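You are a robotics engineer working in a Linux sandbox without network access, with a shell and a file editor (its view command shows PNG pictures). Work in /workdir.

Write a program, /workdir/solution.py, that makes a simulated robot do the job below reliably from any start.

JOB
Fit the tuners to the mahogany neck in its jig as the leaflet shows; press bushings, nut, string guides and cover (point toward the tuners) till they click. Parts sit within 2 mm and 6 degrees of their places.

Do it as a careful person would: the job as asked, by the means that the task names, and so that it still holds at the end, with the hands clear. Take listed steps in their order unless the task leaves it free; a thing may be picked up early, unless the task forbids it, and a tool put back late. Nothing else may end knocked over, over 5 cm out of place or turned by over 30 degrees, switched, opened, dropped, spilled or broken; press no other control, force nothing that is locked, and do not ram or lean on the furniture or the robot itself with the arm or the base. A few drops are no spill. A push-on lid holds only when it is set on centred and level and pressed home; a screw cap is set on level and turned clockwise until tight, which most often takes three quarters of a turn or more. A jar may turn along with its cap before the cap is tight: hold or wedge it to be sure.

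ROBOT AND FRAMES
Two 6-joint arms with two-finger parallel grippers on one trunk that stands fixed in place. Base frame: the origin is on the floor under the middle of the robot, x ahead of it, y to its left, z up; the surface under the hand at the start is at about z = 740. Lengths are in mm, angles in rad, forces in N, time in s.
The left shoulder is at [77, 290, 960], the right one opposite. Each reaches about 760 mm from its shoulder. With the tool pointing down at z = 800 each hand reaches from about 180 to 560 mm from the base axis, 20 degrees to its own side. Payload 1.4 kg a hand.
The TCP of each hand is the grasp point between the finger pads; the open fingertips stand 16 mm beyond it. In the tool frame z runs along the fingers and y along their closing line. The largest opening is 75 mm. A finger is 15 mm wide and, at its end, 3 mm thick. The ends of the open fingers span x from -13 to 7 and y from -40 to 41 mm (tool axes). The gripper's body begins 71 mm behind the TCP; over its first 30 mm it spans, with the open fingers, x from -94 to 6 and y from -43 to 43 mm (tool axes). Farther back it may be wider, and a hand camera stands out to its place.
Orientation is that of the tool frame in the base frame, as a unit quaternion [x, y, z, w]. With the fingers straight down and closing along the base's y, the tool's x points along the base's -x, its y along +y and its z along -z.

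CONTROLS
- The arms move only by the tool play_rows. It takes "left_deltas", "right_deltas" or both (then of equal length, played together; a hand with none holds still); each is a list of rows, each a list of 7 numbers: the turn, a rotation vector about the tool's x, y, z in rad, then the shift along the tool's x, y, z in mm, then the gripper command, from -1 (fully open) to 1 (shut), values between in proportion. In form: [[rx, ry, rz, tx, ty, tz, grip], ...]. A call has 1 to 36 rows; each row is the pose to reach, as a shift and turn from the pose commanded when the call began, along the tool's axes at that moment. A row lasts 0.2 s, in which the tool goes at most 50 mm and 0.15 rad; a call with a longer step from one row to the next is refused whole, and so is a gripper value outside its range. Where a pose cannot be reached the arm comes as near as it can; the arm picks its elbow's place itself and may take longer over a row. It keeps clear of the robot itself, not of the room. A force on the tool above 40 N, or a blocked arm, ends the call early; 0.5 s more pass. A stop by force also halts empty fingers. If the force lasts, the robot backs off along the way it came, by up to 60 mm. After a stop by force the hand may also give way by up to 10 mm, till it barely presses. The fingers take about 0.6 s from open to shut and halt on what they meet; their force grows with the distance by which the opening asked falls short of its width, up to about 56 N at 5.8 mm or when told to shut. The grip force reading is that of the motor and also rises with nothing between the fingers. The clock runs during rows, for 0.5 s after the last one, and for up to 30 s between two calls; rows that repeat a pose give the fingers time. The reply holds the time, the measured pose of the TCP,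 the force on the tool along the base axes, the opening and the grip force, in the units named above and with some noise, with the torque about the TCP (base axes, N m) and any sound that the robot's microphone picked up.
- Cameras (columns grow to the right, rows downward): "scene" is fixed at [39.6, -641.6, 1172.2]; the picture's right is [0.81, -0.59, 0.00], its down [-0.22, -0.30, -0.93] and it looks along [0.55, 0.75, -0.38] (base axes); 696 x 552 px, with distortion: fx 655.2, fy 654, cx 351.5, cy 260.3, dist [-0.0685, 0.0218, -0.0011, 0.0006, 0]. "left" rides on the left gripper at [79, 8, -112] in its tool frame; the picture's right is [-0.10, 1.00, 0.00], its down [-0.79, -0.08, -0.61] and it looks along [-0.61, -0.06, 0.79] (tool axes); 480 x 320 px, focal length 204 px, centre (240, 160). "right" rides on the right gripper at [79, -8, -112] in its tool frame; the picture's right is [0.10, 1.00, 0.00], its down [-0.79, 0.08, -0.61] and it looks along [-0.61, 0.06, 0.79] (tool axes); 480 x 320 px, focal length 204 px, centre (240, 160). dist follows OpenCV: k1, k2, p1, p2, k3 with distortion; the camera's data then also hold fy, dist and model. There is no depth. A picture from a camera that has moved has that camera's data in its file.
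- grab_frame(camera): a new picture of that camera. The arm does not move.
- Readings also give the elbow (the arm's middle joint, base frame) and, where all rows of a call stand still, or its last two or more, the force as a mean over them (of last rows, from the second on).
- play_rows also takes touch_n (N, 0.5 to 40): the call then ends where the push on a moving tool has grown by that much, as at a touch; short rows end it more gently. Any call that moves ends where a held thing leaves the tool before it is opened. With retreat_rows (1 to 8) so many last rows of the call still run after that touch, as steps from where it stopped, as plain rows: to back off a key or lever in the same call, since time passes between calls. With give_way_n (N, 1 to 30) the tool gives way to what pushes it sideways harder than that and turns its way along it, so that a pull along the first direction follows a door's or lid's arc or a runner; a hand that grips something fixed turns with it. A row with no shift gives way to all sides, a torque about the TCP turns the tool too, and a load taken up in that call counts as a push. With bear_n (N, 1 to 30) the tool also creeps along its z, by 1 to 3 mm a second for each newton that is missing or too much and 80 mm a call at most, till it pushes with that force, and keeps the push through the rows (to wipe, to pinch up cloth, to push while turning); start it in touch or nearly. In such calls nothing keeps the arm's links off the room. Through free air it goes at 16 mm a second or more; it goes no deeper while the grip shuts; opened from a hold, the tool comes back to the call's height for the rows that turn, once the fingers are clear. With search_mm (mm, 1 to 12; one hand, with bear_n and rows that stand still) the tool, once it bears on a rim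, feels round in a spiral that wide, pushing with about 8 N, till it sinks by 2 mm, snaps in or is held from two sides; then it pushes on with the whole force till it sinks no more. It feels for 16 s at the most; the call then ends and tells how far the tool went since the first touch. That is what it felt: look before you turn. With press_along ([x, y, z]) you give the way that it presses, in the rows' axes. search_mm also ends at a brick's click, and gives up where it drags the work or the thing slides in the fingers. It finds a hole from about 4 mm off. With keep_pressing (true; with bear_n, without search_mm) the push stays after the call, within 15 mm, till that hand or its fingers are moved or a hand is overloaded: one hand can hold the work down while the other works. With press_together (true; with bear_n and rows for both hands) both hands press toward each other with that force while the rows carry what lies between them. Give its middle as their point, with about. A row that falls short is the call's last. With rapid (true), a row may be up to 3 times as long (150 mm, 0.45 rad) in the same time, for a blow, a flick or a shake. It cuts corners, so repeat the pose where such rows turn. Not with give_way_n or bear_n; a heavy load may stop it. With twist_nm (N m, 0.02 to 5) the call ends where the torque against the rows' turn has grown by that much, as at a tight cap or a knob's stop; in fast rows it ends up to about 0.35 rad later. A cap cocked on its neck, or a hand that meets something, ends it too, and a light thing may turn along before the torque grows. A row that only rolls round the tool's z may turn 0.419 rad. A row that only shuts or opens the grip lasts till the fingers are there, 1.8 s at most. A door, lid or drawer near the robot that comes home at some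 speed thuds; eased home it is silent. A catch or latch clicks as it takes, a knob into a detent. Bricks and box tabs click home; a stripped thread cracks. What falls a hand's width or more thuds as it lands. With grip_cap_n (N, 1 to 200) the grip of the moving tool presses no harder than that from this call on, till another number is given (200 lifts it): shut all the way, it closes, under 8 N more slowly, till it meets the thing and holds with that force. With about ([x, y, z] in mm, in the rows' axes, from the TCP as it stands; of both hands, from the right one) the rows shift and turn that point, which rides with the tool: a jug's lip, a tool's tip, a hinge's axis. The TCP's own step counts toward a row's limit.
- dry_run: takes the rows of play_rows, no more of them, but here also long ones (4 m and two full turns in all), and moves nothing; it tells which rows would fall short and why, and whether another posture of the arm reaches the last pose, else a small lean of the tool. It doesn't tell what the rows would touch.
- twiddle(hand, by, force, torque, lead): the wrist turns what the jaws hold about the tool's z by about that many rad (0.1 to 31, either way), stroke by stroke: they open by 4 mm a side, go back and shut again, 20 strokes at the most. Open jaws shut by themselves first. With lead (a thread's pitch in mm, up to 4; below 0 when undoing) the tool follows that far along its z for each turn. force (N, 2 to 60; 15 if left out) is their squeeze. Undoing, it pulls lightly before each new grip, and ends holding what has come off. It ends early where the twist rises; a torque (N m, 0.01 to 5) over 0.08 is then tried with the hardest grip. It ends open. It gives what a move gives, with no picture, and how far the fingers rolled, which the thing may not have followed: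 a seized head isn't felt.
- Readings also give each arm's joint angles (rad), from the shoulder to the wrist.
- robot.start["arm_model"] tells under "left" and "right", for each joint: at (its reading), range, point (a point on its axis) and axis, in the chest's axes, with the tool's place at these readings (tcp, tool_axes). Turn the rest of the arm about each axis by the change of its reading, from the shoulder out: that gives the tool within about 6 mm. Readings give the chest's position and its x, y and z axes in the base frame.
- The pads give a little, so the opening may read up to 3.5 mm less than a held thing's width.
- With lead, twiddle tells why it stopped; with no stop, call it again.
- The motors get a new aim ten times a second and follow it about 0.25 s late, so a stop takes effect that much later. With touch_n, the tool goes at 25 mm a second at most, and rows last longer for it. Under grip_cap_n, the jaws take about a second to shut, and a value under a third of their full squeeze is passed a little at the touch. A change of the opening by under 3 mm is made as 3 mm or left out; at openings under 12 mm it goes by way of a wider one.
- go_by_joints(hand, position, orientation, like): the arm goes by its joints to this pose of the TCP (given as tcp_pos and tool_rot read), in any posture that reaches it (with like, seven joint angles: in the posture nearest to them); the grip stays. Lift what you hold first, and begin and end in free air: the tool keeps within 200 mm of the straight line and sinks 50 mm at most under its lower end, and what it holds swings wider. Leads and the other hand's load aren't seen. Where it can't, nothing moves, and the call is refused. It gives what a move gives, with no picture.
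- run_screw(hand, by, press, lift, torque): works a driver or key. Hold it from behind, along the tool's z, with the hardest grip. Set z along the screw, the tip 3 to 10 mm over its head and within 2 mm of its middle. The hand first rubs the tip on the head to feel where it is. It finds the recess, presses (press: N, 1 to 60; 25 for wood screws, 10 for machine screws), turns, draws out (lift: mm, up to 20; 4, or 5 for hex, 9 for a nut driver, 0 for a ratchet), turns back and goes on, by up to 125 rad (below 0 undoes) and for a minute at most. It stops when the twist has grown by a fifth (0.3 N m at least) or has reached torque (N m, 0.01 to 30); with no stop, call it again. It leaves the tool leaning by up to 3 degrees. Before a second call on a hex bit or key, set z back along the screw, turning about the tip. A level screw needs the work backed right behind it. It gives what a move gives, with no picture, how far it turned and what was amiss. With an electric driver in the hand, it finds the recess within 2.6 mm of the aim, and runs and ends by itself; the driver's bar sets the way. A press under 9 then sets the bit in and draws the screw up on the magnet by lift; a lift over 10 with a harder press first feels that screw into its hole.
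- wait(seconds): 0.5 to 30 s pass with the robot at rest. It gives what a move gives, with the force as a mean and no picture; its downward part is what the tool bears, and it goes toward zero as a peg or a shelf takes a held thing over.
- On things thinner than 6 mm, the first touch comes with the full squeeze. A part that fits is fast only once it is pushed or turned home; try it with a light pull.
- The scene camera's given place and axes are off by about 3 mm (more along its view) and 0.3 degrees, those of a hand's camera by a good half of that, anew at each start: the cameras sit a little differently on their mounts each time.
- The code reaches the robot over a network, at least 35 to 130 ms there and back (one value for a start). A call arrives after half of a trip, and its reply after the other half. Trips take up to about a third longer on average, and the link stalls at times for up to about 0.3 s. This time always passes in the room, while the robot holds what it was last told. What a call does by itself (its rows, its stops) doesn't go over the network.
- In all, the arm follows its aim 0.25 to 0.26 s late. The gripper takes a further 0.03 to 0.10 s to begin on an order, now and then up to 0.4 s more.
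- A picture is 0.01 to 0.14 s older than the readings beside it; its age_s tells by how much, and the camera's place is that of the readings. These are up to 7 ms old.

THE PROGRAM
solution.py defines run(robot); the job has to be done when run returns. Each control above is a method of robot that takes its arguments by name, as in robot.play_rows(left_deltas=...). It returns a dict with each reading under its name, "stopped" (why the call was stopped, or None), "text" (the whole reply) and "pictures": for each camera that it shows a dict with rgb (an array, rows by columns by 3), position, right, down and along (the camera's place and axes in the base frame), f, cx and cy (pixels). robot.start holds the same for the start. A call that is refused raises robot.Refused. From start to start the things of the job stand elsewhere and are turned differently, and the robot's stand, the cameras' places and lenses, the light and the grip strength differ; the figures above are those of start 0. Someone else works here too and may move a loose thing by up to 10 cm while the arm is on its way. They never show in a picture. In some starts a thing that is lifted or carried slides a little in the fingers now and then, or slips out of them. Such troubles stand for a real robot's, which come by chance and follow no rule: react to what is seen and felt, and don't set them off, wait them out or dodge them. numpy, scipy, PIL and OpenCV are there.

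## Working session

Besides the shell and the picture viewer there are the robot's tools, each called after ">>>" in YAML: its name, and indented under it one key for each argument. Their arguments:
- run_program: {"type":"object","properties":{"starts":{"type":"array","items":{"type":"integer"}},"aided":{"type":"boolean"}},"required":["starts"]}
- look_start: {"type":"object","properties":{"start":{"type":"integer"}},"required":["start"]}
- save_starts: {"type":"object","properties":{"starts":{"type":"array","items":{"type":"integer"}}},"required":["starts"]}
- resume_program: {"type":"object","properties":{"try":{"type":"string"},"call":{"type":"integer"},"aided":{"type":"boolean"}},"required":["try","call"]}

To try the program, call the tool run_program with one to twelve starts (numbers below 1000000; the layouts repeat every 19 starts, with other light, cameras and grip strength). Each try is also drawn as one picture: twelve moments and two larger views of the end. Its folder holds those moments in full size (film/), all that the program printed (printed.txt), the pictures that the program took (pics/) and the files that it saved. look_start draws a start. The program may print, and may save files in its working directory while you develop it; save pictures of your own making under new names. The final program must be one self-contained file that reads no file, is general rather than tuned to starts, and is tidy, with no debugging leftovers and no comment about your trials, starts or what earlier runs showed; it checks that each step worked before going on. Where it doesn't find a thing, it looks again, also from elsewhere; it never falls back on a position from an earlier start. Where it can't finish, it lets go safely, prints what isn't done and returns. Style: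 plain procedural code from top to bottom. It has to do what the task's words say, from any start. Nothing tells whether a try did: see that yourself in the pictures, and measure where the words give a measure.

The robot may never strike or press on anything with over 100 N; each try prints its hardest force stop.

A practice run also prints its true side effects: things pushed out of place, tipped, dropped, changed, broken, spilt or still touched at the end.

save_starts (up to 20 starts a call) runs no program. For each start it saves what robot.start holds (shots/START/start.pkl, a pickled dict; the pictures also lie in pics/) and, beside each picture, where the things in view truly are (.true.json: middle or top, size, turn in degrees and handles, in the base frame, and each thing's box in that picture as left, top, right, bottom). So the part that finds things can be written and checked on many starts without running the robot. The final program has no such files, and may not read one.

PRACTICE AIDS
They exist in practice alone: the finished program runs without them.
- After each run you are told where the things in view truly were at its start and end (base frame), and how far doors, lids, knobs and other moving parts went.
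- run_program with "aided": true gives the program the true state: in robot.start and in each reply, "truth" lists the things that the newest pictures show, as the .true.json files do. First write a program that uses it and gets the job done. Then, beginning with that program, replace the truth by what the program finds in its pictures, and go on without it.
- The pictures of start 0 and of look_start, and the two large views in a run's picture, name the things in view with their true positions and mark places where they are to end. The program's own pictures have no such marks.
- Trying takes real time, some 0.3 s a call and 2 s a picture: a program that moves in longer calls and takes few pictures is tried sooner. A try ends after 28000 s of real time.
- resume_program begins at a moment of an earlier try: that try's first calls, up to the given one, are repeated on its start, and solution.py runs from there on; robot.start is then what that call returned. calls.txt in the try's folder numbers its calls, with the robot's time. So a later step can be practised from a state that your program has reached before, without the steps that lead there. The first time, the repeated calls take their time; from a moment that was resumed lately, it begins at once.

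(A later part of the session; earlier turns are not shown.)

View /workdir/v/a.png

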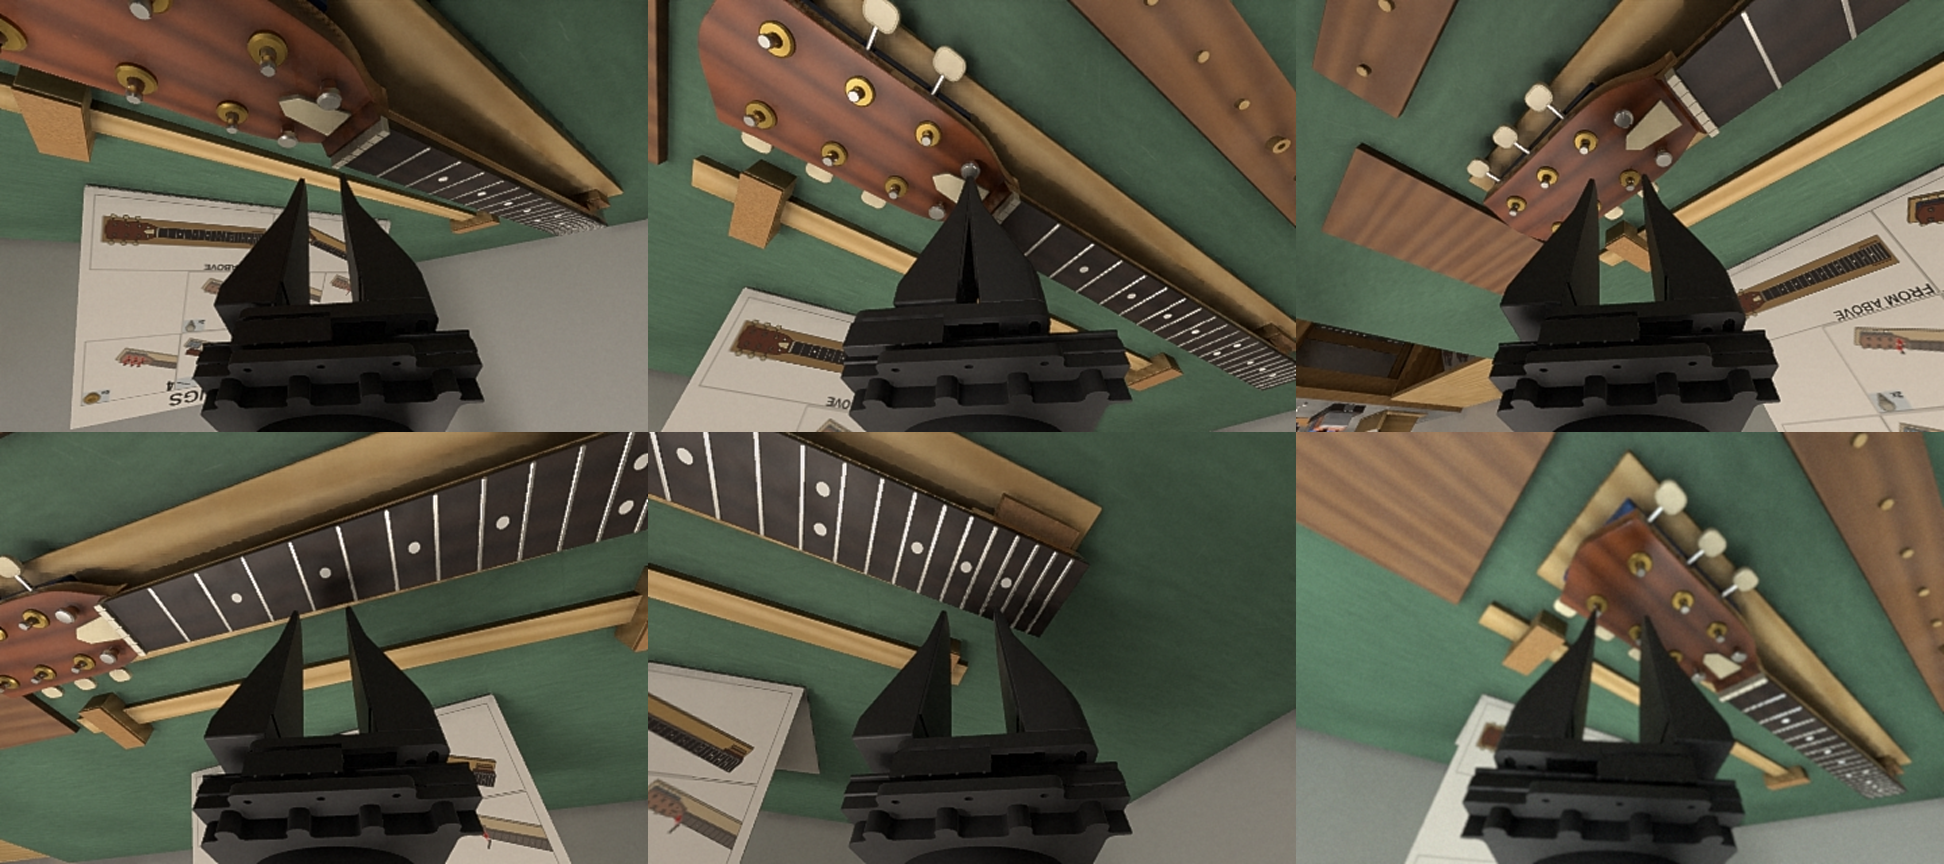

